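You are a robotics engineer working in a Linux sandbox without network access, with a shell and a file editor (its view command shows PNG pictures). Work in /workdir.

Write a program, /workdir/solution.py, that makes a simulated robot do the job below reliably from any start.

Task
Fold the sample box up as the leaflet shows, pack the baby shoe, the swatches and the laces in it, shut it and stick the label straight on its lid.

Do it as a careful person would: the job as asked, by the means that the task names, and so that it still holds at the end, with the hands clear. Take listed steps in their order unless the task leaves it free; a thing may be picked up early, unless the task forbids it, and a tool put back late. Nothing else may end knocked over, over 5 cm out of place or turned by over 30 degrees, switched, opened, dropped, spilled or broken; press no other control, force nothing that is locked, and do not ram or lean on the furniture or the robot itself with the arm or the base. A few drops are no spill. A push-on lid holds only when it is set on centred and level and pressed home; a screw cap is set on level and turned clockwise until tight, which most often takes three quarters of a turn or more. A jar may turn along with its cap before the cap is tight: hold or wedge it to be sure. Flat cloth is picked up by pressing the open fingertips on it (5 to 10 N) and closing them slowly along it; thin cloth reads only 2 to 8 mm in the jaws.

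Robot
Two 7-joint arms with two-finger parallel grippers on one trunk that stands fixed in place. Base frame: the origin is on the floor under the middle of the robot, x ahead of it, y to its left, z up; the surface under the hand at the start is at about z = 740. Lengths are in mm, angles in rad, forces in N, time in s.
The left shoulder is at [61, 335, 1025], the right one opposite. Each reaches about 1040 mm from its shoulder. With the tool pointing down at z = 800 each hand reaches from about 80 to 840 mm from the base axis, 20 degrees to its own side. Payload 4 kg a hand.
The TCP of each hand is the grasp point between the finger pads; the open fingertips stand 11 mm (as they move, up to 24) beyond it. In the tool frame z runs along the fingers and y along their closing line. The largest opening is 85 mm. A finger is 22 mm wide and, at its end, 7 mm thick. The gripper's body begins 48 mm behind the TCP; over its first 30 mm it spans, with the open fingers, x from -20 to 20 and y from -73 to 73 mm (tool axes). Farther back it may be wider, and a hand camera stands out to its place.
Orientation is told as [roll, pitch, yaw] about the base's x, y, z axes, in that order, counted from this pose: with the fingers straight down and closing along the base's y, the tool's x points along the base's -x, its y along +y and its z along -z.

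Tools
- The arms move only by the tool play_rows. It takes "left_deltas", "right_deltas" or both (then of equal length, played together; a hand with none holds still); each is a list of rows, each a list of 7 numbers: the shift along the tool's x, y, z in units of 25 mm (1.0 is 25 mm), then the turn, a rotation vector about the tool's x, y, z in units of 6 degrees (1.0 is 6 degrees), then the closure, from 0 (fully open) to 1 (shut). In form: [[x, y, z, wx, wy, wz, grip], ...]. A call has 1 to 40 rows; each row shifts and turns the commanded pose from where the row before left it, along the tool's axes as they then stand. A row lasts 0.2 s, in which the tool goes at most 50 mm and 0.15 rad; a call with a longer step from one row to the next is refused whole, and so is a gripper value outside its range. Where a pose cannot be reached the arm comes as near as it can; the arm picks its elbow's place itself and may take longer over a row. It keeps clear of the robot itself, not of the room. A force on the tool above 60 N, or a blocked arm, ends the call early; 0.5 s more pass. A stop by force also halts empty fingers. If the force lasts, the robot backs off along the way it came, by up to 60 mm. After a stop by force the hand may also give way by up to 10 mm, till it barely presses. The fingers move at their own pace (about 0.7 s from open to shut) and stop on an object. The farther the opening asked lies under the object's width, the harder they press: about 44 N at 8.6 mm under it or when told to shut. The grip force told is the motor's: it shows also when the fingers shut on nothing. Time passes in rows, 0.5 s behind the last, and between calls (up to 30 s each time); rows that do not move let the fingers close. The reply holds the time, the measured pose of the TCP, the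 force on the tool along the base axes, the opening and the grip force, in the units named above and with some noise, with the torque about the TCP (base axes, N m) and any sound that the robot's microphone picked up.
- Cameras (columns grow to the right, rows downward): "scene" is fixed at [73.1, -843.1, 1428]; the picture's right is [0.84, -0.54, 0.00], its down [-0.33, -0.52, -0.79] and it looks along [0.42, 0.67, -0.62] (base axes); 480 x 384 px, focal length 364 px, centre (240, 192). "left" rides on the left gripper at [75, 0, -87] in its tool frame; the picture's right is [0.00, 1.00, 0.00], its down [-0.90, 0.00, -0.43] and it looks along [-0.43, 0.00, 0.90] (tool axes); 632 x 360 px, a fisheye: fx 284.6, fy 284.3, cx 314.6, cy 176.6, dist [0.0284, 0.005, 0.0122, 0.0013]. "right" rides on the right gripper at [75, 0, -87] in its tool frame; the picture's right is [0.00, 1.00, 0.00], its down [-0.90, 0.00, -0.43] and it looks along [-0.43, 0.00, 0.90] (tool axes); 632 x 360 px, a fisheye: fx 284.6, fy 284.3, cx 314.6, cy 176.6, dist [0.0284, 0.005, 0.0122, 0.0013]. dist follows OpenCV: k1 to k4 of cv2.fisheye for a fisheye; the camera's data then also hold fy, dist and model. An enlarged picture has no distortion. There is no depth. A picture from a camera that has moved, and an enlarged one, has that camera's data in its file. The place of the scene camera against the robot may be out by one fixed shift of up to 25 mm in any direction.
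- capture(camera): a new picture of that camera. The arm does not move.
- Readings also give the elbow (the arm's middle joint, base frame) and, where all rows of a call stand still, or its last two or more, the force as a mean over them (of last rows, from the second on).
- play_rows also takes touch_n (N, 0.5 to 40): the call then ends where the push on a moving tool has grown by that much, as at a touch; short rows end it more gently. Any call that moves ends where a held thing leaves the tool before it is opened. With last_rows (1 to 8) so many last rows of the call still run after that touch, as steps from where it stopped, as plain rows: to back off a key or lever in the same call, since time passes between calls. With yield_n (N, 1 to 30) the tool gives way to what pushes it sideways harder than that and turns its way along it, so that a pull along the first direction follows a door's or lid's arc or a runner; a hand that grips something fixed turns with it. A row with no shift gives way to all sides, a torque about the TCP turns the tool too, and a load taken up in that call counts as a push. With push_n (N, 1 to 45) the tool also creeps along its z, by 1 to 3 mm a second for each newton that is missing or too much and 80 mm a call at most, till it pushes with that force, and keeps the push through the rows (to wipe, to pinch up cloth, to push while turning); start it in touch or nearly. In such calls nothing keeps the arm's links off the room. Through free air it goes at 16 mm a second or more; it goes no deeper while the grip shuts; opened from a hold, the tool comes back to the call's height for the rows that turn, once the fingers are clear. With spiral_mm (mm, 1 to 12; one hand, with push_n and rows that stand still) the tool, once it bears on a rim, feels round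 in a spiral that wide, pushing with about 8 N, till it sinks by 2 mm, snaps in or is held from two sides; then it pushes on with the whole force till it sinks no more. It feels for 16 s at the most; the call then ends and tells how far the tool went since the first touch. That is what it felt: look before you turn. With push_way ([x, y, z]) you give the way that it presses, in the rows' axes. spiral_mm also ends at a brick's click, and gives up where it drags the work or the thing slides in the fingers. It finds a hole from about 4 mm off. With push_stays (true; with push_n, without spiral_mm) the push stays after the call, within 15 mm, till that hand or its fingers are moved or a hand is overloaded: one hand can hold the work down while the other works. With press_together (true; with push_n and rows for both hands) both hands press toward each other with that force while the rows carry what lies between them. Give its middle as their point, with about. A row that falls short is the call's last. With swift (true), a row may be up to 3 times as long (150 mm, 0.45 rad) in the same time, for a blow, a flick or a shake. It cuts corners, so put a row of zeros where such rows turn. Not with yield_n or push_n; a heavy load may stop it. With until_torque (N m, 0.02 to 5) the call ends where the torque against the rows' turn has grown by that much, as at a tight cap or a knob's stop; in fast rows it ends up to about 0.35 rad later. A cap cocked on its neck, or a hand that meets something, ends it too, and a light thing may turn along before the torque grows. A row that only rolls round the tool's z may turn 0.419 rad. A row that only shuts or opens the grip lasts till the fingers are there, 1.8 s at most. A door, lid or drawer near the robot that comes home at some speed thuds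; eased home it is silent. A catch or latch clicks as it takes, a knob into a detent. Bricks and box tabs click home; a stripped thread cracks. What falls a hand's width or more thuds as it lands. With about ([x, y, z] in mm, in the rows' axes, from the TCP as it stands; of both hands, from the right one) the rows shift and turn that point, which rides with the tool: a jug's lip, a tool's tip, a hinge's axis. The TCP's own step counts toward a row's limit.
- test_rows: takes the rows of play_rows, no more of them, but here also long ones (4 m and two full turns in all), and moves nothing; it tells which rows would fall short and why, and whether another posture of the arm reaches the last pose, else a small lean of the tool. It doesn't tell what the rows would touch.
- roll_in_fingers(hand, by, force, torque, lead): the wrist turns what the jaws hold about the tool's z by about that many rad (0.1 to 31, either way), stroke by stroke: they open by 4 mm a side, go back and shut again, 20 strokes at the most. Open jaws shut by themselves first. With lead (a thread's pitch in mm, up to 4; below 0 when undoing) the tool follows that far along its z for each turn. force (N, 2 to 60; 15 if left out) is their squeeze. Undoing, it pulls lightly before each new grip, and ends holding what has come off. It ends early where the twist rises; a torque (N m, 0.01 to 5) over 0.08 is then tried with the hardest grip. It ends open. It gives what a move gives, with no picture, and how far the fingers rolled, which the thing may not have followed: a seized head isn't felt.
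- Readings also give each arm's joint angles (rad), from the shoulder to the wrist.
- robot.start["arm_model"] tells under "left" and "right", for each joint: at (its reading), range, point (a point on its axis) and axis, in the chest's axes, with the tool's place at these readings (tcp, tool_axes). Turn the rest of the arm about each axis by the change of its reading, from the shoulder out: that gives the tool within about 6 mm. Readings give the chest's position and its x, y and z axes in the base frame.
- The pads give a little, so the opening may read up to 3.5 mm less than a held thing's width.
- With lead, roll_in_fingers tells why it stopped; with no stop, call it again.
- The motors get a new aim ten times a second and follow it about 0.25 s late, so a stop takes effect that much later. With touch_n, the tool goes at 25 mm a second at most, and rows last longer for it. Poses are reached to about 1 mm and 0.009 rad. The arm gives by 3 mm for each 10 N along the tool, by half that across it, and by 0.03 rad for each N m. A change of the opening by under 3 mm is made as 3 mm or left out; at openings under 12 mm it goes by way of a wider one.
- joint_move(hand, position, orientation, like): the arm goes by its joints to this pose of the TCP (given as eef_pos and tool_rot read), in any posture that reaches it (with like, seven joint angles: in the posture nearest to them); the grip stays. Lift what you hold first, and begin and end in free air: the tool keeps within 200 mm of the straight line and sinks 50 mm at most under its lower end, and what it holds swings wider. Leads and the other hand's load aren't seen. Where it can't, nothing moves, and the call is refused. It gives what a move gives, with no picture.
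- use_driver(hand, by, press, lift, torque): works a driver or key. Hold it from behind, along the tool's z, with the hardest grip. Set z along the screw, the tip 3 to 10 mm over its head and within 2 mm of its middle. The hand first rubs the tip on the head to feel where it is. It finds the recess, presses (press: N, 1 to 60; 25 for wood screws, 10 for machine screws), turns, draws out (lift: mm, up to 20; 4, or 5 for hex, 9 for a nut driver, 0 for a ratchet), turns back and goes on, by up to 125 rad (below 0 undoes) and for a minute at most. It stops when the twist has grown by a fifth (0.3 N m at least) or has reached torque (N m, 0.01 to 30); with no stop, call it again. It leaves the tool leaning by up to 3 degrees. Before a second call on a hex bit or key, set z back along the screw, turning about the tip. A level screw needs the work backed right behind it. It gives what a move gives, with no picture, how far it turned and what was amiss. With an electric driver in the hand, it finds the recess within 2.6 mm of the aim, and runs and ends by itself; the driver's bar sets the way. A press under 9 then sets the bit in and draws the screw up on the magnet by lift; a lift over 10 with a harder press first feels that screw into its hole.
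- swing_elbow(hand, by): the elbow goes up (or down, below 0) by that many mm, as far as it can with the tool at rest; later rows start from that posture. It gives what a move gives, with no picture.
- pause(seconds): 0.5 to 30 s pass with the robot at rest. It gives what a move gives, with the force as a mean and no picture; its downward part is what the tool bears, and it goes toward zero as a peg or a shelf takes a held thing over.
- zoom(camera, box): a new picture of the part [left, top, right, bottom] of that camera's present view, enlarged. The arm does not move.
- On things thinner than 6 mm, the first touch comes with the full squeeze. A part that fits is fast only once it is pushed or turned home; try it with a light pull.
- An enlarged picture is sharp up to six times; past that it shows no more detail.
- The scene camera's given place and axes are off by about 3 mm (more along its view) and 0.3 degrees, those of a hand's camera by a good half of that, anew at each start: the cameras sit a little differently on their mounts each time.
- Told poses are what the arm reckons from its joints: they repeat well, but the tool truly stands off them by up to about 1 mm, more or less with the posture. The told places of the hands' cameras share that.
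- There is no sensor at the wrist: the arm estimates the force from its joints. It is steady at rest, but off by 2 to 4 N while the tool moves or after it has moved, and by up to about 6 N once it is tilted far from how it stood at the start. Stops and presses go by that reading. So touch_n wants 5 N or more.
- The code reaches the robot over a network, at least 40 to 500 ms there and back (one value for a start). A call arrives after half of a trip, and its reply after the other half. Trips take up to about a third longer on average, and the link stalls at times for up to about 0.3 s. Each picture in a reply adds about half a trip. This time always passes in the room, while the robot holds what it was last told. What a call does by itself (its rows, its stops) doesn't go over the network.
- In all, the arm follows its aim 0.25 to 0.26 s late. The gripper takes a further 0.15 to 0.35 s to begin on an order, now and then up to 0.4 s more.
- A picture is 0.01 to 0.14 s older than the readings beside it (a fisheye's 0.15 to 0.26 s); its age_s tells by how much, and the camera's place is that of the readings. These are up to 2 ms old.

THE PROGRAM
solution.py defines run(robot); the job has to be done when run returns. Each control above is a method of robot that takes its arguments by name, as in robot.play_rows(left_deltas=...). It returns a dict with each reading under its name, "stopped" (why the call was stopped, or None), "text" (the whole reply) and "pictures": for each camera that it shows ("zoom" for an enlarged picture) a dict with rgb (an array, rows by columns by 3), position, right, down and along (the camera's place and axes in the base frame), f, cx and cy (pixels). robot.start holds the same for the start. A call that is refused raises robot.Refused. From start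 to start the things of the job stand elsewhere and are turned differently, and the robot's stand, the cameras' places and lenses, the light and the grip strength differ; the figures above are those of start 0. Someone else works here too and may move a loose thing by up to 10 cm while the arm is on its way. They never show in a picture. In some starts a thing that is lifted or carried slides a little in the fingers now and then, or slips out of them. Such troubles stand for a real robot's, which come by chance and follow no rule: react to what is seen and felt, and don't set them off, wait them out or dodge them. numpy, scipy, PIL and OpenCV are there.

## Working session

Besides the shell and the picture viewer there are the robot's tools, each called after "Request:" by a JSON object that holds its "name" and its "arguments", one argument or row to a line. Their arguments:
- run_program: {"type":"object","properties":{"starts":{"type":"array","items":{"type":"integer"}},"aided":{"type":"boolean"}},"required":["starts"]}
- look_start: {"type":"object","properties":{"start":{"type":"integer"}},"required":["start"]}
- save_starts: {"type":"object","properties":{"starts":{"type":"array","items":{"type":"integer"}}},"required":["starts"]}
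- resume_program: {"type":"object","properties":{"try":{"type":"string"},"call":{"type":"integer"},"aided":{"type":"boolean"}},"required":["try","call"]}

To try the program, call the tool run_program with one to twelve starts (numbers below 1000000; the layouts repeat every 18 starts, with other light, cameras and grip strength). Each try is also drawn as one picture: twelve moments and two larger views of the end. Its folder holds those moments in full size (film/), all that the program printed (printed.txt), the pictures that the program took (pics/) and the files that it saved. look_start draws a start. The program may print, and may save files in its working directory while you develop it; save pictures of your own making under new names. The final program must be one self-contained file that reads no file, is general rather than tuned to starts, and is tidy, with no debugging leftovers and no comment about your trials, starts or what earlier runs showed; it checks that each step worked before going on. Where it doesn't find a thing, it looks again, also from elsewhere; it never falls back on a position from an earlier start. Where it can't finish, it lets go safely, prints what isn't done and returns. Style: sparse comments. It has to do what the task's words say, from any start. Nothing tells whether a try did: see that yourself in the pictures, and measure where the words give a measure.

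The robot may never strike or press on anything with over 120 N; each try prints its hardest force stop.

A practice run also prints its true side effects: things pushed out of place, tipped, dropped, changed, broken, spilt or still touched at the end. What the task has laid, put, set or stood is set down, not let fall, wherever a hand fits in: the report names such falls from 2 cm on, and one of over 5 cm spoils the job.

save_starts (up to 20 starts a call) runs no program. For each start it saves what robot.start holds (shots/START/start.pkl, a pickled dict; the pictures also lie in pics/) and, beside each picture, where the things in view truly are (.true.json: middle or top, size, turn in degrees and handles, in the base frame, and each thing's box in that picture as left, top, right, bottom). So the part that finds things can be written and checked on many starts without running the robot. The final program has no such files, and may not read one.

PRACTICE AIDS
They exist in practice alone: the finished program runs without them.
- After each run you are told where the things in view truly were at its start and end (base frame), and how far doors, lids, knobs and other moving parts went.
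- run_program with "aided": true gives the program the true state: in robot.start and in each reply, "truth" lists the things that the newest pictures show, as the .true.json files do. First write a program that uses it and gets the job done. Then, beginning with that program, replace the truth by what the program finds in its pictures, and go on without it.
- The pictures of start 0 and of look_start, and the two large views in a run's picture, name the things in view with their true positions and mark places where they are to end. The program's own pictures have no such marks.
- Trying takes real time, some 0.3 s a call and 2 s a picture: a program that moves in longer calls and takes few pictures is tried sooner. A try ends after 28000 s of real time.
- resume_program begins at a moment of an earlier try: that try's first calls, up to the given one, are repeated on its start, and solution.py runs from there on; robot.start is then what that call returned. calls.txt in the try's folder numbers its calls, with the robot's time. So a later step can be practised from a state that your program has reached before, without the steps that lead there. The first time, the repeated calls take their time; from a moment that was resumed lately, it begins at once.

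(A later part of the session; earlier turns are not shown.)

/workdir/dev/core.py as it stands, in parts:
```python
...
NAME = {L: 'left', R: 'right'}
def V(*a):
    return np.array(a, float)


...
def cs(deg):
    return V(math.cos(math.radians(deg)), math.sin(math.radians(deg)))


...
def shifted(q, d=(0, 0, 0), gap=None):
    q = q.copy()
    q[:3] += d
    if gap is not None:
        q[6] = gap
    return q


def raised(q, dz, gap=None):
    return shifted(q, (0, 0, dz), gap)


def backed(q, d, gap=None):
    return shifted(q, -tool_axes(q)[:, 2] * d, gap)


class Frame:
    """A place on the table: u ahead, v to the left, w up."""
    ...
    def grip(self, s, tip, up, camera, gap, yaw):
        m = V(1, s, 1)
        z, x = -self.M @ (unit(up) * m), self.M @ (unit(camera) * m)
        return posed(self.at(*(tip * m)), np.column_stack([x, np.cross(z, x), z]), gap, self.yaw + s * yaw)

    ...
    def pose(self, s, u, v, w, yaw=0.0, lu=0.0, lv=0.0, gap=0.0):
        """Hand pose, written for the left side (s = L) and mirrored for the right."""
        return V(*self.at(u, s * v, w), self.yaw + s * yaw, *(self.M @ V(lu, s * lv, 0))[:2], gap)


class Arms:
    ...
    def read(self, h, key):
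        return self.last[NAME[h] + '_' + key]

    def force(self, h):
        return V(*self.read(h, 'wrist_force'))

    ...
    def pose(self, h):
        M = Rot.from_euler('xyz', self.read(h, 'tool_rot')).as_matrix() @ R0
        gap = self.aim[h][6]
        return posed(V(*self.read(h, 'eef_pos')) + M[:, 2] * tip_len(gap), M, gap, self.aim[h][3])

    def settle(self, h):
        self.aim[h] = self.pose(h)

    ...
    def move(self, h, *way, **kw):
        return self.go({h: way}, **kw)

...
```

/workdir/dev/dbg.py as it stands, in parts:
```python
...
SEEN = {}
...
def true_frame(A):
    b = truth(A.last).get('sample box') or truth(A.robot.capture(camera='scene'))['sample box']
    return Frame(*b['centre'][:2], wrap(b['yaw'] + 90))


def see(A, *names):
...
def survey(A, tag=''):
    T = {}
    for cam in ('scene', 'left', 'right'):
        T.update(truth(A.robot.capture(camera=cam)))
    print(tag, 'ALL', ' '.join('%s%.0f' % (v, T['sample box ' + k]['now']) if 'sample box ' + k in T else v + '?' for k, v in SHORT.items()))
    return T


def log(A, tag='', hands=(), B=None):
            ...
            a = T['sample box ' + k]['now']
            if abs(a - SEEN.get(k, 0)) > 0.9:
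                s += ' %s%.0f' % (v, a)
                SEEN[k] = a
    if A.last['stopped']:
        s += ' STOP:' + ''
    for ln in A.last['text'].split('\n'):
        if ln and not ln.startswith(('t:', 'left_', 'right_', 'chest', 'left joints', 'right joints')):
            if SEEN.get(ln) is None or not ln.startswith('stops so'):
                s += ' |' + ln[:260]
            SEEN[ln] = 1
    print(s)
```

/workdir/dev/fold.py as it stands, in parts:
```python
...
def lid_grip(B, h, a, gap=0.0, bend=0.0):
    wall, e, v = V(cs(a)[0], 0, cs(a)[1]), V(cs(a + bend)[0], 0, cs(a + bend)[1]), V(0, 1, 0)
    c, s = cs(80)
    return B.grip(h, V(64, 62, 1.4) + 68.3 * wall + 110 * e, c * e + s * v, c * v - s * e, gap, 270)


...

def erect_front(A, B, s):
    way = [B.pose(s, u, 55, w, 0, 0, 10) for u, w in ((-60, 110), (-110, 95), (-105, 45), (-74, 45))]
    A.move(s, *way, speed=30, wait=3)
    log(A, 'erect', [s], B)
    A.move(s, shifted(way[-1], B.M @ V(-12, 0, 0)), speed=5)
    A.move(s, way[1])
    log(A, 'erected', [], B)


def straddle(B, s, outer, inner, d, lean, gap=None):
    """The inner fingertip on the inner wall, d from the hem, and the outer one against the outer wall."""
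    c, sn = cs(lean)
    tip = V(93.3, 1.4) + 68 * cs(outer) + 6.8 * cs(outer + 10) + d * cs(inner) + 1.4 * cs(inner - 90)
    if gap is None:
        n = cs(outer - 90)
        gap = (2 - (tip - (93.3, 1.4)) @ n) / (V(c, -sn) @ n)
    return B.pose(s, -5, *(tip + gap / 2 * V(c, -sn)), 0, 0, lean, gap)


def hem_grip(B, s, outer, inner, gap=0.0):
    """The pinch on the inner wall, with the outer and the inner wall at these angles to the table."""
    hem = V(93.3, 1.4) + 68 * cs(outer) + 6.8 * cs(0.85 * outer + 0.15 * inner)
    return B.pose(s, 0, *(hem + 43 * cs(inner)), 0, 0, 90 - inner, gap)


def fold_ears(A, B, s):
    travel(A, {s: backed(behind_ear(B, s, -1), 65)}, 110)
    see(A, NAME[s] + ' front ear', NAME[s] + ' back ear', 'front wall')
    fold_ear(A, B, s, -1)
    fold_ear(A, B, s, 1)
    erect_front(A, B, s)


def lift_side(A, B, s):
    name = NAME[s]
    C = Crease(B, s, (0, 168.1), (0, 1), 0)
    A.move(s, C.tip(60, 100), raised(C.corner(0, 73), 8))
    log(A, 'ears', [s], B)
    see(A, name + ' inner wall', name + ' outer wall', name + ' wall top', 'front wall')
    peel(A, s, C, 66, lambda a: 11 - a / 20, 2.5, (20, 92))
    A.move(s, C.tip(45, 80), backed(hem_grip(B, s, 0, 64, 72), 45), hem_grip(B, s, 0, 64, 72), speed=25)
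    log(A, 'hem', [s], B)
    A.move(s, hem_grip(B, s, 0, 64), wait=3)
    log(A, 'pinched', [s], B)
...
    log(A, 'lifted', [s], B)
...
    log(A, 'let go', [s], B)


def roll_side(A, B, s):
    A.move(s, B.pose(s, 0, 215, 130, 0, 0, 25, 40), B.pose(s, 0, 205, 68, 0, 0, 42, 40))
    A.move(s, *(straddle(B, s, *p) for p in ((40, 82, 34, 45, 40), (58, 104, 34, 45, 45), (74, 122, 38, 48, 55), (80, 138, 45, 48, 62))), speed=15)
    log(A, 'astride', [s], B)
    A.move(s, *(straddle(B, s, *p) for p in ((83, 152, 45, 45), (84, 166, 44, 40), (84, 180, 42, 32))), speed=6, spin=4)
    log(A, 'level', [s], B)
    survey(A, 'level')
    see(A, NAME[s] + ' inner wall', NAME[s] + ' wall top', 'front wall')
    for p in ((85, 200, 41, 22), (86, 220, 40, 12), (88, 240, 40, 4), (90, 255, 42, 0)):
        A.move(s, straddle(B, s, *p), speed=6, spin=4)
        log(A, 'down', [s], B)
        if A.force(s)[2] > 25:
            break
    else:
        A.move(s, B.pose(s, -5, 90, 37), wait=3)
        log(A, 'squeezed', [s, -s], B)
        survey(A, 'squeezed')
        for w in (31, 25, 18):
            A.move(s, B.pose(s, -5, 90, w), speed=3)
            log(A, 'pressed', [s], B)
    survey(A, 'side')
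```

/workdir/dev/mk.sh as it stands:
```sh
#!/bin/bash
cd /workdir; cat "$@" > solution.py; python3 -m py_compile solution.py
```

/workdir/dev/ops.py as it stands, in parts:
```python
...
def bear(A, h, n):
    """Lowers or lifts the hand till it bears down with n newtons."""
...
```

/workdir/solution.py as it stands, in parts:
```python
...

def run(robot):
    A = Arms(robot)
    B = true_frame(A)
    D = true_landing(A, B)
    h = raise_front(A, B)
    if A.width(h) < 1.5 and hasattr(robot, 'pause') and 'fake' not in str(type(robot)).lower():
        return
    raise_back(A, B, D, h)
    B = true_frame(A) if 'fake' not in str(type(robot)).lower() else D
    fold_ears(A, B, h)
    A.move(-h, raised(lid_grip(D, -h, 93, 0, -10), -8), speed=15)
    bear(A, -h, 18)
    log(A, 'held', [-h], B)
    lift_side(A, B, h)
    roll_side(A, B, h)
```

View /workdir/tmp/a.png

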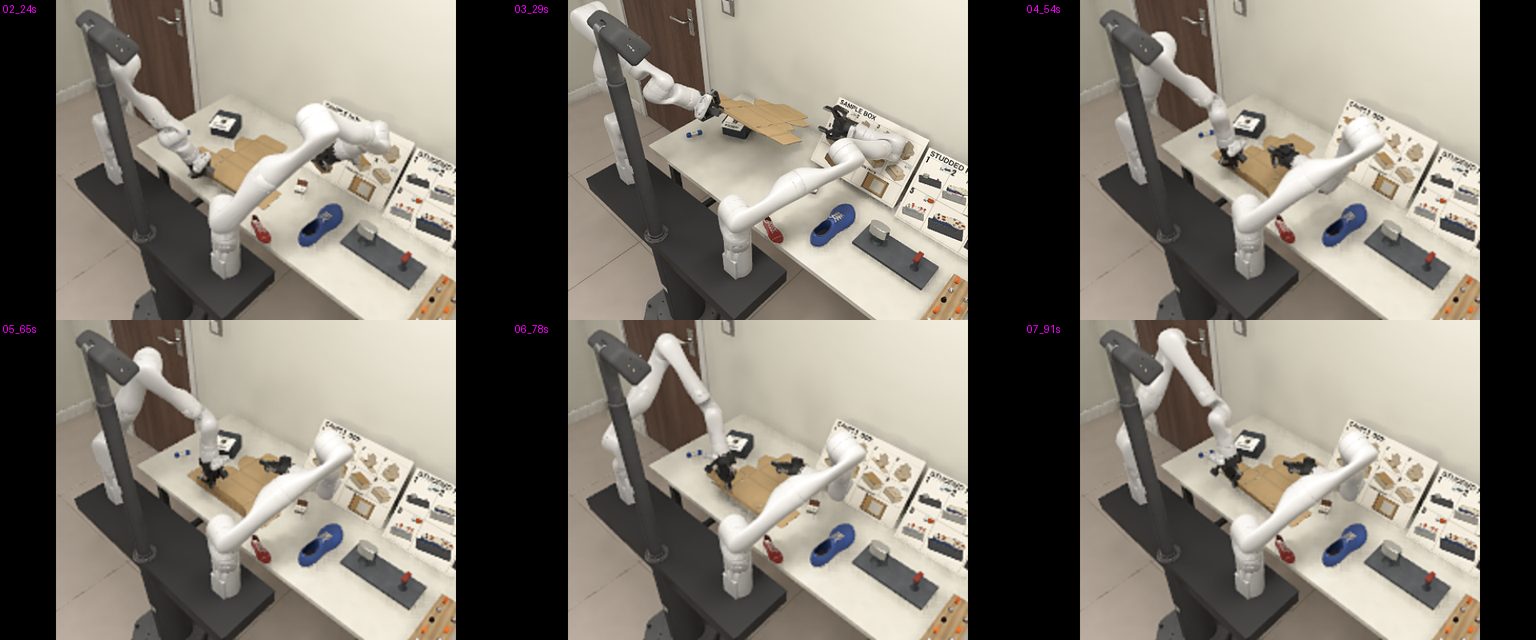

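```bash
cd /workdir/dev; python3 - <<'EOF'
s=open('fold.py').read()
i=s.index('def straddle'); j=s.index('def hem_grip')
s=s[:i]+'''def astride(B, s, v, w, lean, gap, tilt=20.0):
    """Jaws across the side wall, leaning outward by `lean` and toward the robot by `tilt`."""
    (c, sn), up, front = cs(tilt), V(0, *cs(90 - lean)), V(-1, 0, 0)
    return B.grip(s, V(1.4 * tilt, v, w), c * up + sn * front, c * front - sn * up, gap, 0)


def straddle(B, s, outer, inner, d, lean, gap=None):
    """The inner fingertip on the inner wall, d from the hem, and the outer one against the outer wall."""
    c, sn = cs(lean)
    tip = V(93.3, 1.4) + 68 * cs(outer) + 6.8 * cs(outer + 10) + d * cs(inner) + 1.4 * cs(inner - 90)
    if gap is None:
        n = cs(outer - 90)
        gap = (2 - (tip - (93.3, 1.4)) @ n) / (V(c, -sn) @ n)
    return astride(B, s, *(tip + gap / 2 * V(c, -sn) + 3 * V(sn, c)), lean, gap)


'''+s[j:]
i=s.index('def roll_side')
s=s[:i]+'''def roll_side(A, B, s):
    A.move(s, astride(B, s, 215, 130, 25, 40), astride(B, s, 205, 72, 42, 40))
    A.move(s, *(straddle(B, s, *p) for p in ((40, 82, 34, 45, 40), (58, 104, 34, 45, 45), (74, 122, 38, 48, 55), (80, 138, 45, 48, 62))), speed=15)
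    log(A, 'astride', [s], B)
    A.move(s, *(straddle(B, s, *p) for p in ((83, 152, 45, 45), (84, 166, 44, 40), (84, 180, 42, 32), (85, 200, 41, 22), (86, 220, 40, 12))), speed=6, spin=4)
    log(A, 'level', [s], B)
    A.move(s, *(straddle(B, s, *p) for p in ((88, 240, 40, 4), (90, 255, 42, 0))), speed=5, spin=4)
    log(A, 'down', [s], B)
    if A.force(s)[2] > 20:
        return False
    A.move(s, astride(B, s, 87.5, 18, 0, 15), speed=5)
    log(A, 'deep', [s], B)
    A.move(s, astride(B, s, 88, 6, 0, 15), speed=3)
    log(A, 'palm', [s], B)
    bear(A, s, 30)
    log(A, 'palm', [s], B)
    A.move(s, shifted(A.aim[s], 2 * s * B.M[:, 1], 0), wait=2)
    log(A, 'squeezed', [s], B)
    bear(A, s, 42)
    log(A, 'pressed', [s], B)
    A.move(s, shifted(A.aim[s], gap=14), wait=2)
    log(A, 'loose', [s], B)
    A.move(s, astride(B, s, 90, 40, 0, 14), speed=10)
    log(A, 'up', [s], B)
    A.move(s, astride(B, s, 90, 40, 0, 30), wait=2)
    log(A, 'open', [s], B)
    survey(A, 'side')
    return SEEN.get(NAME[s] + ' wall top', 0) > 70


def wall_grip(B, s, gap=0.0):
    return B.pose(s, -10, 90, 48, 0, 0, 0, gap)
'''
open('fold.py','w').write(s)
open('r1.py','w').write('''

def run(robot):
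    A = Arms(robot)
    B = true_frame(A)
    see(A, 'right inner wall', 'right wall top', 'right outer wall')
    if not roll_side(A, B, R):
        return
    B = true_frame(A)
    A.move(R, B.pose(R, -10, 90, 48, 0, 0, 8, 30), B.pose(R, -10, 90, 48, 0, 0, 0, 30))
    A.move(R, wall_grip(B, R), wait=3)
    bear(A, R, 20)
    log(A, 'wall held', [R, L], B)
    A.move(L, raised(A.aim[L], 9))
    A.settle(L)
    A.move(L, *(lid_grip(B, L, 88, 0, b) for b in (-20, -35, -50)), speed=20, wait=8)
    log(A, 'lid back', [L], B)
    A.move(L, lid_grip(B, L, 88, 0, -25), lid_grip(B, L, 88, 50, -25), backed(lid_grip(B, L, 88, 50, -25), 100))
    survey(A, 'lid free')
    B = true_frame(A)
    fold_ears(A, B, L)
    lift_side(A, B, L)
    roll_side(A, B, L)
''')
s=open('fold.py').read()
s=s.replace("    erect_front(A, B, s)\n","    if s == R:\n        erect_front(A, B, s)\n").replace("see(A, NAME[s] + ' front ear', NAME[s] + ' back ear', 'front wall')","see(A, NAME[s] + ' front ear', NAME[s] + ' back ear')").replace("name + ' wall top', 'front wall')","name + ' wall top')")
open('fold.py','w').write(s)
s=open('dbg.py').read()
s=s.replace("            if SEEN.get(ln) is None or not ln.startswith('stops so'):","            if SEEN.get(ln) is None or not ln.startswith(('stops so', 'hardest')):")
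open('dbg.py','w').write(s)
EOF
./mk.sh dev/core.py dev/dbg.py dev/aid.py dev/ops.py dev/fold.py dev/r1.py; python3 - <<'EOF'
import sys; sys.path.insert(0,'/workdir')
from solution import *
B=Frame(455,0,0)
for s in (L,R):
  for a in ((205,72,42,40),(88,6,0,15)): print(np.round(astride(B,s,*a),1))
EOF
```

```text
[483.  205.  812.    7.7 -21.8  40.2  40. ]
[483.  88. 746.   0. -20.   0.  15.]
[ 483.  -205.   812.    -7.7  -21.8  -40.2   40. ]
[483. -88. 746.   0. -20.  -0.  15.]
```

Request:
{"name": "resume_program", "arguments": {
  "try": "025_start12",
  "call": 54,
  "aided": true
}}

```text
start 12: the program ran to its end; ended at 211 s after 63 calls; force stops 0; side effects: sample box right side is still touched; sample box right inner is still touched; picture: runs/026_start12/film.png
truly, at the start (base frame, mm): sample box middle [532.0, 60.0, 741.0], turned -81.0 degrees; baby shoe middle [625.0, -255.0, 762.0], turned -11.0 degrees; sample box inside top [536.0, 60.0, 743.0], turned -81.0 degrees; swatches middle [333.0, -173.0, 748.0], turned 163.0 degrees; laces middle [340.0, 398.0, 749.0], turned -23.0 degrees; label middle [623.0, 323.0, 815.0], turned -94.0 degrees; label feeder middle [660.0, 321.0, 777.0], turned -94.0 degrees; sample box left inner wall middle [500.0, 259.0, 741.0], turned to 0.0 degrees (shut 90.0, open 0.0); sample box left wall top middle [506.0, 222.0, 741.0], turned to 0.0 degrees (shut 90.0, open 0.0); sample box left outer wall middle [512.0, 186.0, 741.0], turned to 0.0 degrees (shut 90.0, open 0.0); sample box right wall top middle [559.0, -103.0, 741.0], turned to 0.0 degrees (shut 90.0, open 0.0); sample box left back ear middle [609.0, 192.0, 741.0], turned to 0.0 degrees (shut 90.0, open 0.0); sample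 box right inner wall middle [565.0, -139.0, 741.0], turned to 0.0 degrees (shut 90.0, open 0.0); sample box right outer wall middle [553.0, -66.0, 741.0], turned to 0.0 degrees (shut 90.0, open 0.0); sample box right front ear middle [456.0, -73.0, 741.0], turned to -0.0 degrees (shut 90.0, open 0.0); sample box right back ear middle [647.0, -42.0, 741.0], turned to 0.0 degrees (shut 90.0, open 0.0)
truly, at the end (base frame, mm): sample box middle [458.0, 4.0, 742.0], turned -90.0 degrees; baby shoe middle [625.0, -255.0, 762.0], turned -11.0 degrees; sample box inside top [462.0, 4.0, 743.0], turned -90.0 degrees; swatches middle [333.0, -173.0, 748.0], turned 163.0 degrees; laces middle [340.0, 398.0, 749.0], turned -23.0 degrees; label middle [623.0, 323.0, 815.0], turned -94.0 degrees; sample box right wall top middle [458.0, -86.0, 810.0], turned to 87.0 degrees (shut 90.0, open 0.0); sample box left wall top middle [458.0, 94.0, 810.0], turned to 87.9 degrees (shut 90.0, open 0.0); sample box left back ear middle [494.0, 94.0, 775.0], turned to 89.6 degrees (shut 90.0, open 0.0); sample box left inner wall middle [458.0, 91.0, 776.0], turned to 91.5 degrees (shut 90.0, open 0.0); sample box left outer wall middle [458.0, 98.0, 776.0], turned to 89.6 degrees (shut 90.0, open 0.0); sample box right inner wall middle [458.0, -83.0, 776.0], turned to 93.4 degrees (shut 90.0, open 0.0); sample box right outer wall middle [458.0, -89.0, 776.0], turned to 89.6 degrees (shut 90.0, open 0.0); sample box right front ear middle [422.0, -86.0, 775.0], turned to 89.6 degrees (shut 90.0, open 0.0); sample box right back ear middle [494.0, -86.0, 775.0], turned to 89.6 degrees (shut 90.0, open 0.0); sample box left front ear middle [422.0, 94.0, 775.0], turned to 89.6 degrees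 (shut 90.0, open 0.0)
truly, parts that move: sample box left inner wall turns from 90 (shut) to 0 (open) degrees: 0 at the start, 0 to 135.5 on the way, 91.5 at the end; sample box left wall top turns from 90 (shut) to 0 (open) degrees: 0 at the start, 0 to 88.9 on the way, 87.9 at the end; sample box left outer wall turns from 90 (shut) to 0 (open) degrees: 0 at the start, -0.1 to 90.4 on the way, 89.6 at the end; sample box right wall top turns from 90 (shut) to 0 (open) degrees: 0 at the start, -0.3 to 87.7 on the way, 87 at the end; sample box left back ear turns from 90 (shut) to 0 (open) degrees: 0 at the start, -0.4 to 172 on the way, 89.6 at the end; sample box right inner wall turns from 90 (shut) to 0 (open) degrees: 0 at the start, 0 to 135.7 on the way, 93.4 at the end; sample box right outer wall turns from 90 (shut) to 0 (open) degrees: 0 at the start, -1.9 to 90.4 on the way, 89.6 at the end; sample box right front ear turns from 90 (shut) to 0 (open) degrees: -0 at the start, -11.2 to 167.8 on the way, 89.6 at the end
 f[-6 -6 37] w14 B91 RT88 RI93 |heard: click, click
up t130 r[28.2 -90.4 39.6] d[-0 0 0] f[1 -0 -0] w14 RT87
open t131 r[28.0 -89.2 39.5] d[-0 -1 1] f[0 0 0] w30
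side ALL F88 B91 Lid-8 T0 LFe? LBe? RFe90 RBe90 LO? LT? LI? RO90 RT87 RI93 LW-0 RW-1
wall held t137 r[-9.5 -89.6 47.1] d[-1 -0 -9] f[-4 -2 20] w10 l[76.8 59.8 179.7] d[-0 -0 -1] f[-2 -4 0] w3 F88 RI94
lid back t142 l[154.1 62.6 141.2] d[-1 -1 -4] f[0 -4 -2] w3 box459,5,742,0/0 B88 Lid-49 LW-2
lid free ALL F88 B89 Lid-24 T? LFe? LBe-0 RFe90 RBe? LO? LT? LI? RO90 RT87 RI93 LW-1 RW-1
not listed ('left front ear', 'left back ear')
ear t158 l[-46.1 47.4 13.5] d[-1 -1 1] f[0 -2 -1] box458,4,742,0/0 LFe171
off t161
ear t167 l[47.2 46.4 13.5] d[-1 -0 1] f[-3 -3 -0] box459,3,742,0/0 LFe95 LBe172
off t168 box458,3,741,0/0
ears t171 l[-0.1 247.9 8.0] d[0 -0 -0] f[-1 -1 0] box458,4,742,0/0
not listed ('left inner wall', 'left outer wall', 'left wall top')
push -2.3 t174 l[-0.5 238.3 0.3] d[-0 -7 -1] f[0 9 6] r[-8.5 -91.9 46.6] d[-4 -2 -8] f[0 -1 16] w10 box458,3,741,0/0
a20 t175 l[-0.6 232.0 21.3] d[-0 -5 0] f[-1 7 2] box458,0,741,0/0 LT9 LI9
a92 t178 l[-0.4 172.9 66.7] d[-1 -0 -5] f[-2 2 12] LT6 LI81
hem t180 l[-0.3 187.0 40.9] d[0 -0 0] f[-1 -1 -0] w73 box458,1,741,0/0 LT3 LI38
pinched t182 l[1.2 186.1 40.9] d[-1 1 0] f[-1 -4 -0] w3 box458,3,741,0/0 LT7 LI56
lifted t184 l[1.4 103.9 116.6] d[-1 -2 -1] f[2 2 2] w3 box458,4,742,0/0 LBe95 LO74 LT2 LI26 RI93
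let go t187 l[0.7 158.5 142.4] d[-1 -1 -1] f[-0 -1 0] w40 LI36
astride t192 l[28.8 96.4 86.1] d[-1 -1 -1] f[-3 -3 -1] w62 LO79 LT7 LI53
level t194 l[28.9 81.9 52.5] d[-1 1 -2] f[-3 -4 4] w34 box458,4,741,0/0 LFe92 LBe92 LO86 LT12 LI119
down t196 l[29.0 85.7 44.4] d[-1 2 -6] f[-4 -3 11] w18 LFe90 LBe90 LO90 LT24 LI136
deep t198 l[30.9 87.3 29.9] d[0 0 0] f[-1 -2 2] w16 box458,5,742,0/0 LT43 LI127 STOP: |stopped in row 4 (left hand): the held thing left the tool; the commanded pose is now the measured one
palm t200 l[30.1 87.1 11.1] d[-2 1 -5] f[-2 -1 13] w16 box458,4,741,0/0 LT49 LI124
palm t202 l[29.6 87.1 8.7] d[-2 1 -13] f[-6 2 31] w16 box458,4,742,0/0 LT71 LI104
squeezed t203 l[29.5 90.1 8.2] d[-1 -0 -13] f[-6 2 28] w9 LI110
pressed t204 l[29.6 90.0 8.2] d[-2 0 -20] f[-8 5 42] w9
loose t207 l[30.6 87.3 6.3] d[-3 3 -18] f[-6 3 37] w14 LT89 LI91 |heard: click, click
up t209 l[28.2 90.1 39.7] d[-0 -0 0] f[-2 -3 0] w14 LT88
open t210 l[27.8 89.9 39.8] d[0 0 0] f[-2 -3 0] w30
side ALL F? B? Lid? T? LFe90 LBe90 RFe90 RBe90 LO90 LT88 LI92 RO90 RT87 RI93 LW? RW?
```

```bash
cd /workdir; ls; ls dev; wc -l dev/*.py; cat dev/core.py
```

```text
__pycache__
dev
pics
runs
shots
solution.py
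start0
tmp
aid.py
base.py
cam.py
core.py
dbg.py
e1.py
e2.py
e3.py
e4.py
e5.py
e6.py
e7.py
e8.py
e9.py
fake.py
fold.py
kin.py
land.py
lay.py
mk.sh
mont.py
ops.py
r1.py
tools.py
   25 dev/aid.py
  122 dev/base.py
   34 dev/cam.py
  196 dev/core.py
   65 dev/dbg.py
   30 dev/e1.py
   56 dev/e2.py
   32 dev/e3.py
   90 dev/e4.py
   94 dev/e5.py
   44 dev/e6.py
   30 dev/e7.py
   19 dev/e8.py
   17 dev/e9.py
   50 dev/fake.py
  184 dev/fold.py
   31 dev/kin.py
   21 dev/land.py
   31 dev/lay.py
   15 dev/mont.py
   79 dev/ops.py
   23 dev/r1.py
   23 dev/tools.py
 1311 total
import math

import cv2
import numpy as np
from scipy.spatial.transform import Rotation as Rot

R0 = np.diag([-1.0, 1.0, -1.0])
TABLE = 740.0
CARD = 2.8
L, R = 1, -1
NAME = {L: 'left', R: 'right'}


def V(*a):
    return np.array(a, float)


def unit(v):
    v = np.asarray(v, float)
    return v / np.linalg.norm(v)


def cs(deg):
    return V(math.cos(math.radians(deg)), math.sin(math.radians(deg)))


def turn(axis, deg):
    return cv2.Rodrigues(np.asarray(axis, float) * math.radians(deg))[0]


def rz(deg):
    return turn((0, 0, 1), deg)


def rotvec(M):
    return Rot.from_matrix(M).as_rotvec()


def wrap(deg, period=360.0):
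    return (deg + period / 2) % period - period / 2


# ---------------------------------------------------------------- arms
# A hand pose is [x, y, z, yaw, lean_x, lean_y, gap]: the point between the fingertips, the turn about the
# tool's axis, the way the wrist leans from the vertical (degrees) and the opening.

def tip_len(gap):
    return float(np.interp(gap, [0, 21, 42, 64, 85], [23.8, 23.5, 21.6, 17.6, 10.8]))


def tool_axes(q):
    return turn((-q[5], q[4], 0), 1) @ rz(q[3]) @ R0


def tcp(q):
    M = tool_axes(q)
    return q[:3] - M[:, 2] * tip_len(q[6]), M


def posed(tip, M, gap, near):
    """The hand pose with the tool axes M, its yaw counted nearest to `near`."""
    up = -M[:, 2]
    side = np.hypot(*up[:2])
    lean = up[:2] / max(side, 1e-9) * math.degrees(math.atan2(side, up[2]))
    flat = turn((-lean[1], lean[0], 0), -1) @ M @ R0
    return V(*tip, near + wrap(math.degrees(math.atan2(flat[1, 0], flat[0, 0])) - near), *lean, gap)


def shifted(q, d=(0, 0, 0), gap=None):
    q = q.copy()
    q[:3] += d
    if gap is not None:
        q[6] = gap
    return q


def raised(q, dz, gap=None):
    return shifted(q, (0, 0, dz), gap)


def backed(q, d, gap=None):
    return shifted(q, -tool_axes(q)[:, 2] * d, gap)


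class Frame:
    """A place on the table: u ahead, v to the left, w up."""

    def __init__(self, x, y, yaw):
        self.o, self.yaw, self.M = V(x, y, TABLE), yaw, rz(yaw)

    def tilted(self, lift, pitch):
        """The same frame lifted, with its far end raised about the front crease."""
        F = Frame(*self.o[:2], self.yaw)
        F.M = self.M @ turn((0, -1, 0), pitch)
        F.o = self.at(-64, 0, lift) + F.M @ V(64, 0, 0)
        return F

    def grip(self, s, tip, up, camera, gap, yaw):
        m = V(1, s, 1)
        z, x = -self.M @ (unit(up) * m), self.M @ (unit(camera) * m)
        return posed(self.at(*(tip * m)), np.column_stack([x, np.cross(z, x), z]), gap, self.yaw + s * yaw)

    def at(self, *p):
        return self.o + self.M @ V(*p)

    def local(self, p):
        return (np.asarray(p) - self.o) @ self.M

    def pose(self, s, u, v, w, yaw=0.0, lu=0.0, lv=0.0, gap=0.0):
        """Hand pose, written for the left side (s = L) and mirrored for the right."""
        return V(*self.at(u, s * v, w), self.yaw + s * yaw, *(self.M @ V(lu, s * lv, 0))[:2], gap)


class Arms:
    def __init__(self, robot):
        self.robot = robot
        self.last = robot.start
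        self.aim = {}
        for h in NAME:
            roll = math.degrees(self.read(h, 'joint angles')[6])
            self.aim[h] = V(0, 0, 0, h * (150 - roll), 0, 0, self.width(h) if self.width(h) > 4 else 0)
            self.settle(h)

    def read(self, h, key):
        return self.last[NAME[h] + '_' + key]

    def force(self, h):
        return V(*self.read(h, 'wrist_force'))

    def width(self, h):
        return min(85.0, self.read(h, 'gripper_width'))

    def pose(self, h):
        M = Rot.from_euler('xyz', self.read(h, 'tool_rot')).as_matrix() @ R0
        gap = self.aim[h][6]
        return posed(V(*self.read(h, 'eef_pos')) + M[:, 2] * tip_len(gap), M, gap, self.aim[h][3])

    def settle(self, h):
        self.aim[h] = self.pose(h)

    @staticmethod
    def steps(a, b, speed, spin):
        n = 1
        while True:
            ends = [tcp(a + (b - a) * i / n) for i in range(n + 1)]
            need = max(max(np.linalg.norm(q - p) / speed, math.degrees(np.linalg.norm(rotvec(M.T @ N))) / spin)
                       for (p, M), (q, N) in zip(ends, ends[1:]))
            if need <= 1.001:
                return n
            n = max(n + 1, math.ceil(n * need - 0.01))

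    def rows(self, h, way, counts):
        q, out = self.aim[h], []
        p, M = tcp(q)
        for goal, n in zip(way, counts):
            for i in range(1, n + 1):
                mid = q + (goal - q) * i / n
                p1, M1 = tcp(mid)
                row = [*(p1 - p) @ M / 25, *np.degrees(rotvec(M.T @ M1)) / 6, 1 - goal[6] / 85]
                out.append(([float(x) for x in row], mid))
                p, M = p1, M1
            q = goal
        return out

    def go(self, ways, speed=40.0, spin=8.0, wait=0, abreast=False, **kw):
        """Moves the hands through their lists of poses at `speed` mm and `spin` degrees a row."""
        counts = {h: [self.steps(a, b, speed, spin) for a, b in zip([self.aim[h], *way], way)] for h, way in ways.items()}
        if abreast:
            counts = dict.fromkeys(ways, np.max(list(counts.values()), 0))
        rows = {h: self.rows(h, way, counts[h]) for h, way in ways.items()}
        n = max(map(len, rows.values())) + wait
        for r in rows.values():
            r += [([0.0] * 6 + r[-1][0][6:], r[-1][1])] * (n - len(r))
        for i in range(0, n, 40):
            self.last = self.robot.play_rows(**{NAME[h] + '_deltas': [x[0] for x in r[i:i + 40]] for h, r in rows.items()}, **kw)
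            cut = bool(self.last['stopped']) or 'out of reach' in self.last['text']
            for h, r in rows.items():
                self.aim[h] = r[min(n, i + 40) - 1][1]
                if cut:
                    self.settle(h)
            if cut:
                return False
        return True

    def move(self, h, *way, **kw):
        return self.go({h: way}, **kw)

    def pause(self, seconds):
        self.last = self.robot.pause(seconds=seconds)

    def repose(self, h, q, like):
        p, M = tcp(q)
        self.last = self.robot.joint_move(hand=NAME[h], position=[float(x) for x in p], like=[math.radians(a) for a in like],
                                          orientation=[float(a) for a in Rot.from_matrix(M @ R0).as_euler('xyz')])
        self.aim[h] = shifted(q, gap=self.aim[h][6])
        self.settle(h)
```

```bash
cd /workdir; cat dev/ops.py; cat dev/fold.py
```

```text
def travel(A, goals, z=130.0):
    """Up, across and down to the goals; ends at rest in free air."""
    ways = {}
    for h, q in goals.items():
        a = A.aim[h]
        ways[h] = [raised(a, max(0, TABLE + z - a[2])), raised(q, max(0, TABLE + z - q[2])), q]
    A.go(ways, speed=45, spin=8.4)
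    for h in goals:
        A.settle(h)


def give(h, q):
    """The arm's compliance at a pose, in mm for each N."""
    r = V(q[0] - 60, q[1] - h * 330, 0) / 1000
    d, z = np.linalg.norm(r), V(0, 0, 1)
    side = np.cross(z, r)
    return (np.diag([0.7, 0.7, 0.3 + 1.05 * d * d]) + 0.9 * np.outer(side, side)
            + 0.48 * (np.outer(r, z) + np.outer(z, r)))


def pushing(h, q, f):
    """The aim at which the fingertip stands at q and pushes with the force f."""
    return shifted(q, give(h, q) @ np.asarray(f, float))


def press(A, h, q, n, bias=(0, 0, 0)):
    A.move(h, q, pushing(h, q, V(*bias) + (0, 0, -n)), speed=7)


class Crease:
    """Fingertip poses in the plane across a crease; e points from the crease out along the flat flap."""

    def __init__(self, B, s, at, e, yaw):
        self.B, self.s, self.at, self.e, self.yaw = B, s, V(*at), V(*e), yaw
        self.out = B.M @ V(e[0], s * e[1], 0)

    def tip(self, x, w, lean=0.0, gap=0.0):
        return self.B.pose(self.s, *(self.at + self.e * x), w, self.yaw, *(self.e * lean), gap)

    def corner(self, a, r):
        c, sn = cs(a)
        return self.tip(r * c + 1.4 * sn + 6.5, 1.4 + r * sn - 1.4 * c)

    def vector(self, a, radial, along):
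        c, sn = cs(a)
        return self.out * (radial * c - along * sn) + V(0, 0, radial * sn + along * c)


def arc(a0, a1, r, step=8.0):
    return np.linspace(a0, a1, int(abs(math.radians(a1 - a0)) * r / step) + 2)[1:]


def bear(A, h, n):
    """Lowers or lifts the hand till it bears down with n newtons."""
    for _ in range(3):
        more = n - A.force(h)[2]
        if abs(more) < 3:
            break
        A.move(h, raised(A.aim[h], -np.clip(0.5 * more, -10, 8)), speed=5)


def peel(A, h, C, length, squeeze, lift, ends):
    for attempt in range(3):
        down = pushing(h, C.corner(0, length + 7 + 3 * attempt), (0, 0, -4 - 2 * attempt))
        A.move(h, raised(down, 9), down, down, pushing(h, C.corner(0, length), C.vector(0, -squeeze(0), -3 - attempt)), speed=6)
        off = (A.pose(h) - C.corner(0, length))[:3]
        log(A, 'push %.1f' % (off @ C.out), [h, -h], C.B)
        if off[2] < 1.6:
            break
        A.move(h, raised(A.pose(h), 8))
    length += np.clip(off @ C.out, -6, 4)
    P = lambda a: pushing(h, C.corner(a, length), C.vector(a, -squeeze(a), lift * min(1, a / 14) - 0.5))
    a0 = 0
    for a1 in ends:
        A.move(h, *map(P, [a0, *arc(a0, a1, length, 6 if a0 == 0 else 10)]))
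        log(A, 'a%d' % a1, [h], C.B)
        a0 = a1


# ---------------------------------------------------------------- folding
def span(a, b, step):
    return np.linspace(a, b, int(abs(b - a) / step) + 2)[1:]


def front_grip(B, h, a, gap=0.0):
    e = V(-cs(a)[0], 0, cs(a)[1])
    return B.grip(h, V(-64, 50, 1.4) + 43 * e, e, (0, -1, 0), gap, 90)


def lid_grip(B, h, a, gap=0.0, bend=0.0):
    wall, e, v = V(cs(a)[0], 0, cs(a)[1]), V(cs(a + bend)[0], 0, cs(a + bend)[1]), V(0, 1, 0)
    c, s = cs(80)
    return B.grip(h, V(64, 62, 1.4) + 68.3 * wall + 110 * e, c * e + s * v, c * v - s * e, gap, 270)


def raise_front(A, B):
    h = R if B.at(-235, 0, 0)[1] > 0 else L
    hold = B.pose(-h, 10, -25, CARD + 2.8, 180, lu=8, lv=25)
    C = Crease(B, h, (-64, 30), (-1, 0), 90)
    travel(A, {-h: raised(hold, 6), h: raised(C.corner(0, 74.5), 6)}, 80)
    see(A, 'front wall')
    press(A, -h, hold, 26, 6 * C.out)
    peel(A, h, C, 67.5, lambda a: 13 - a / 14, 3.5, (20, 82))
    A.pause(2)
    A.move(h, C.tip(45, 80), backed(front_grip(B, h, 64, 64), 45), front_grip(B, h, 64, 64), speed=25)
    log(A, 'at wall %d' % h, [h], B)
    A.move(h, front_grip(B, h, 64), wait=3)
    A.move(-h, backed(hold, 60), Frame(445, 0, 0).pose(-h, 60, 330, 220, 220, lv=45))
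    log(A, 'pinched', [h], B)
    return h


def between(B, D, t):
    return Frame(*(B.o + (D.o - B.o) * t)[:2], B.yaw + (D.yaw - B.yaw) * t)


def raise_back(A, B, D, h):
    E = Frame(445, 0, 0)
    air = E.tilted(305, -16)
    A.go({h: [front_grip(B.tilted(240, 0), h, 56), front_grip(air, h, 25)], -h: [backed(lid_grip(air, -h, 0, 85), 100)]}, speed=35)
    see(A, 'back wall', 'lid')
    log(A, 'air', [h, -h], E)
    air = E.tilted(305, -21)
    A.move(-h, backed(lid_grip(air, -h, -2, 85), 90), lid_grip(air, -h, -2, 85), speed=30)
    log(A, 'air', [], E)
    A.move(-h, lid_grip(air, -h, -2), wait=3, speed=10)
    log(A, 'lid', [h, -h], E)

    def carry(start, end, n):
        """Both hands: share of the way to D, lift, pitch, front wall, back wall, lid."""
        path = [(between(E, D, t).tilted(lift, pitch), f, b, lid) for t, lift, pitch, f, b, lid in np.linspace(start, end, n + 1)[1:]]
        A.go({h: [front_grip(F, h, f) for F, f, b, lid in path], -h: [lid_grip(F, -h, b, 0, lid) for F, f, b, lid in path]},
             abreast=True, speed=35)
        return end

    now = (0, 305, -21, 20, -2, 0)
    now = carry(now, (0, 130, 25, 143, 25, 0), 16)
    log(A, 'front over', [h, -h], E)
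    A.pause(10)
    now = carry(now, (1, 70, 0, 90, 75, 0), 10)
    now = carry(now, (1, 0, 0, 80, 105, 0), 7)
    log(A, 'up', [h, -h], D)
    now = carry(now, (1, 0, 0, 76, 138, -40), 8)
    log(A, 'over', [h, -h], D)
    A.pause(2)
    now = carry(now, (1, 0, 0, 100, 90, -42), 8)
    now = carry(now, (1, 0, 0, 90, 88, -20), 3)
    bear(A, -h, 15)
    log(A, 'back', [h, -h], D)
    A.move(h, front_grip(D, h, 90, 30), wait=2)
    A.move(h, backed(A.aim[h], 60))
    log(A, 'free', [-h], D)


def ear_pose(B, s, end, a):
    c, sn = cs(a)
    off = 1.4 + 11 * abs(c) + 6 * max(sn, 0)
    return B.pose(s, end * (66 - 46 * sn + off * c), 90 + 46 * c + off * sn, np.interp(a, (0, 150), (24, 14)), 0, -2 - 12 * end * min(a / 90, 1), 25)


def behind_ear(B, s, end):
    return B.pose(s, 90 * end - 3, 139, 26, 8, -8 * end, 25)


def fold_ear(A, B, s, end):
    first = behind_ear(B, s, end)
    A.move(s, backed(first, 65), first, *(ear_pose(B, s, end, a) for a in span(-10, 172, 20)), speed=30, wait=10)
    log(A, 'ear', [s], B)
    A.move(s, ear_pose(B, s, end, 130), ear_pose(B, s, end, 90), B.pose(s, end * 5, 120, 30, 0, -4 * end, 25), B.pose(s, 0, 160, 90, 0, 0, 25))
    log(A, 'off', [], B)


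def erect_front(A, B, s):
    way = [B.pose(s, u, 55, w, 0, 0, 10) for u, w in ((-60, 110), (-110, 95), (-105, 45), (-74, 45))]
    A.move(s, *way, speed=30, wait=3)
    log(A, 'erect', [s], B)
    A.move(s, shifted(way[-1], B.M @ V(-12, 0, 0)), speed=5)
    A.move(s, way[1])
    log(A, 'erected', [], B)


def astride(B, s, v, w, lean, gap, tilt=20.0):
    """Jaws across the side wall, leaning outward by `lean` and toward the robot by `tilt`."""
    (c, sn), up, front = cs(tilt), V(0, *cs(90 - lean)), V(-1, 0, 0)
    return B.grip(s, V(1.4 * tilt, v, w), c * up + sn * front, c * front - sn * up, gap, 0)


def straddle(B, s, outer, inner, d, lean, gap=None):
    """The inner fingertip on the inner wall, d from the hem, and the outer one against the outer wall."""
    c, sn = cs(lean)
    tip = V(93.3, 1.4) + 68 * cs(outer) + 6.8 * cs(outer + 10) + d * cs(inner) + 1.4 * cs(inner - 90)
    if gap is None:
        n = cs(outer - 90)
        gap = (2 - (tip - (93.3, 1.4)) @ n) / (V(c, -sn) @ n)
    return astride(B, s, *(tip + gap / 2 * V(c, -sn) + 3 * V(sn, c)), lean, gap)


def hem_grip(B, s, outer, inner, gap=0.0):
    """The pinch on the inner wall, with the outer and the inner wall at these angles to the table."""
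    hem = V(93.3, 1.4) + 68 * cs(outer) + 6.8 * cs(0.85 * outer + 0.15 * inner)
    return B.pose(s, 0, *(hem + 43 * cs(inner)), 0, 0, 90 - inner, gap)


def fold_ears(A, B, s):
    travel(A, {s: backed(behind_ear(B, s, -1), 65)}, 110)
    see(A, NAME[s] + ' front ear', NAME[s] + ' back ear')
    fold_ear(A, B, s, -1)
    fold_ear(A, B, s, 1)
    if s == R:
        erect_front(A, B, s)


def lift_side(A, B, s):
    name = NAME[s]
    C = Crease(B, s, (0, 168.1), (0, 1), 0)
    A.move(s, C.tip(60, 100), raised(C.corner(0, 73), 8))
    log(A, 'ears', [s], B)
    see(A, name + ' inner wall', name + ' outer wall', name + ' wall top')
    peel(A, s, C, 66, lambda a: 11 - a / 20, 2.5, (20, 92))
    A.move(s, C.tip(45, 80), backed(hem_grip(B, s, 0, 64, 72), 45), hem_grip(B, s, 0, 64, 72), speed=25)
    log(A, 'hem', [s], B)
    A.move(s, hem_grip(B, s, 0, 64), wait=3)
    log(A, 'pinched', [s], B)
    A.move(s, *(hem_grip(B, s, a, 64 + a / 2) for a in span(0, 76, 15)), speed=20)
    log(A, 'lifted', [s], B)
    A.move(s, hem_grip(B, s, 45, 82), hem_grip(B, s, 45, 82, 40), backed(hem_grip(B, s, 45, 82, 40), 45), speed=20)
    log(A, 'let go', [s], B)


def roll_side(A, B, s):
    A.move(s, astride(B, s, 215, 130, 25, 40), astride(B, s, 205, 72, 42, 40))
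    A.move(s, *(straddle(B, s, *p) for p in ((40, 82, 34, 45, 40), (58, 104, 34, 45, 45), (74, 122, 38, 48, 55), (80, 138, 45, 48, 62))), speed=15)
    log(A, 'astride', [s], B)
    A.move(s, *(straddle(B, s, *p) for p in ((83, 152, 45, 45), (84, 166, 44, 40), (84, 180, 42, 32), (85, 200, 41, 22), (86, 220, 40, 12))), speed=6, spin=4)
    log(A, 'level', [s], B)
    A.move(s, *(straddle(B, s, *p) for p in ((88, 240, 40, 4), (90, 255, 42, 0))), speed=5, spin=4)
    log(A, 'down', [s], B)
    if A.force(s)[2] > 20:
        return False
    A.move(s, astride(B, s, 87.5, 18, 0, 15), speed=5)
    log(A, 'deep', [s], B)
    A.move(s, astride(B, s, 88, 6, 0, 15), speed=3)
    log(A, 'palm', [s], B)
    bear(A, s, 30)
    log(A, 'palm', [s], B)
    A.move(s, shifted(A.aim[s], 2 * s * B.M[:, 1], 0), wait=2)
    log(A, 'squeezed', [s], B)
    bear(A, s, 42)
    log(A, 'pressed', [s], B)
    A.move(s, shifted(A.aim[s], gap=14), wait=2)
    log(A, 'loose', [s], B)
    A.move(s, astride(B, s, 90, 40, 0, 14), speed=10)
    log(A, 'up', [s], B)
    A.move(s, astride(B, s, 90, 40, 0, 30), wait=2)
    log(A, 'open', [s], B)
    survey(A, 'side')
    return SEEN.get(NAME[s] + ' wall top', 0) > 70


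def wall_grip(B, s, gap=0.0):
    return B.pose(s, -10, 90, 48, 0, 0, 0, gap)
```

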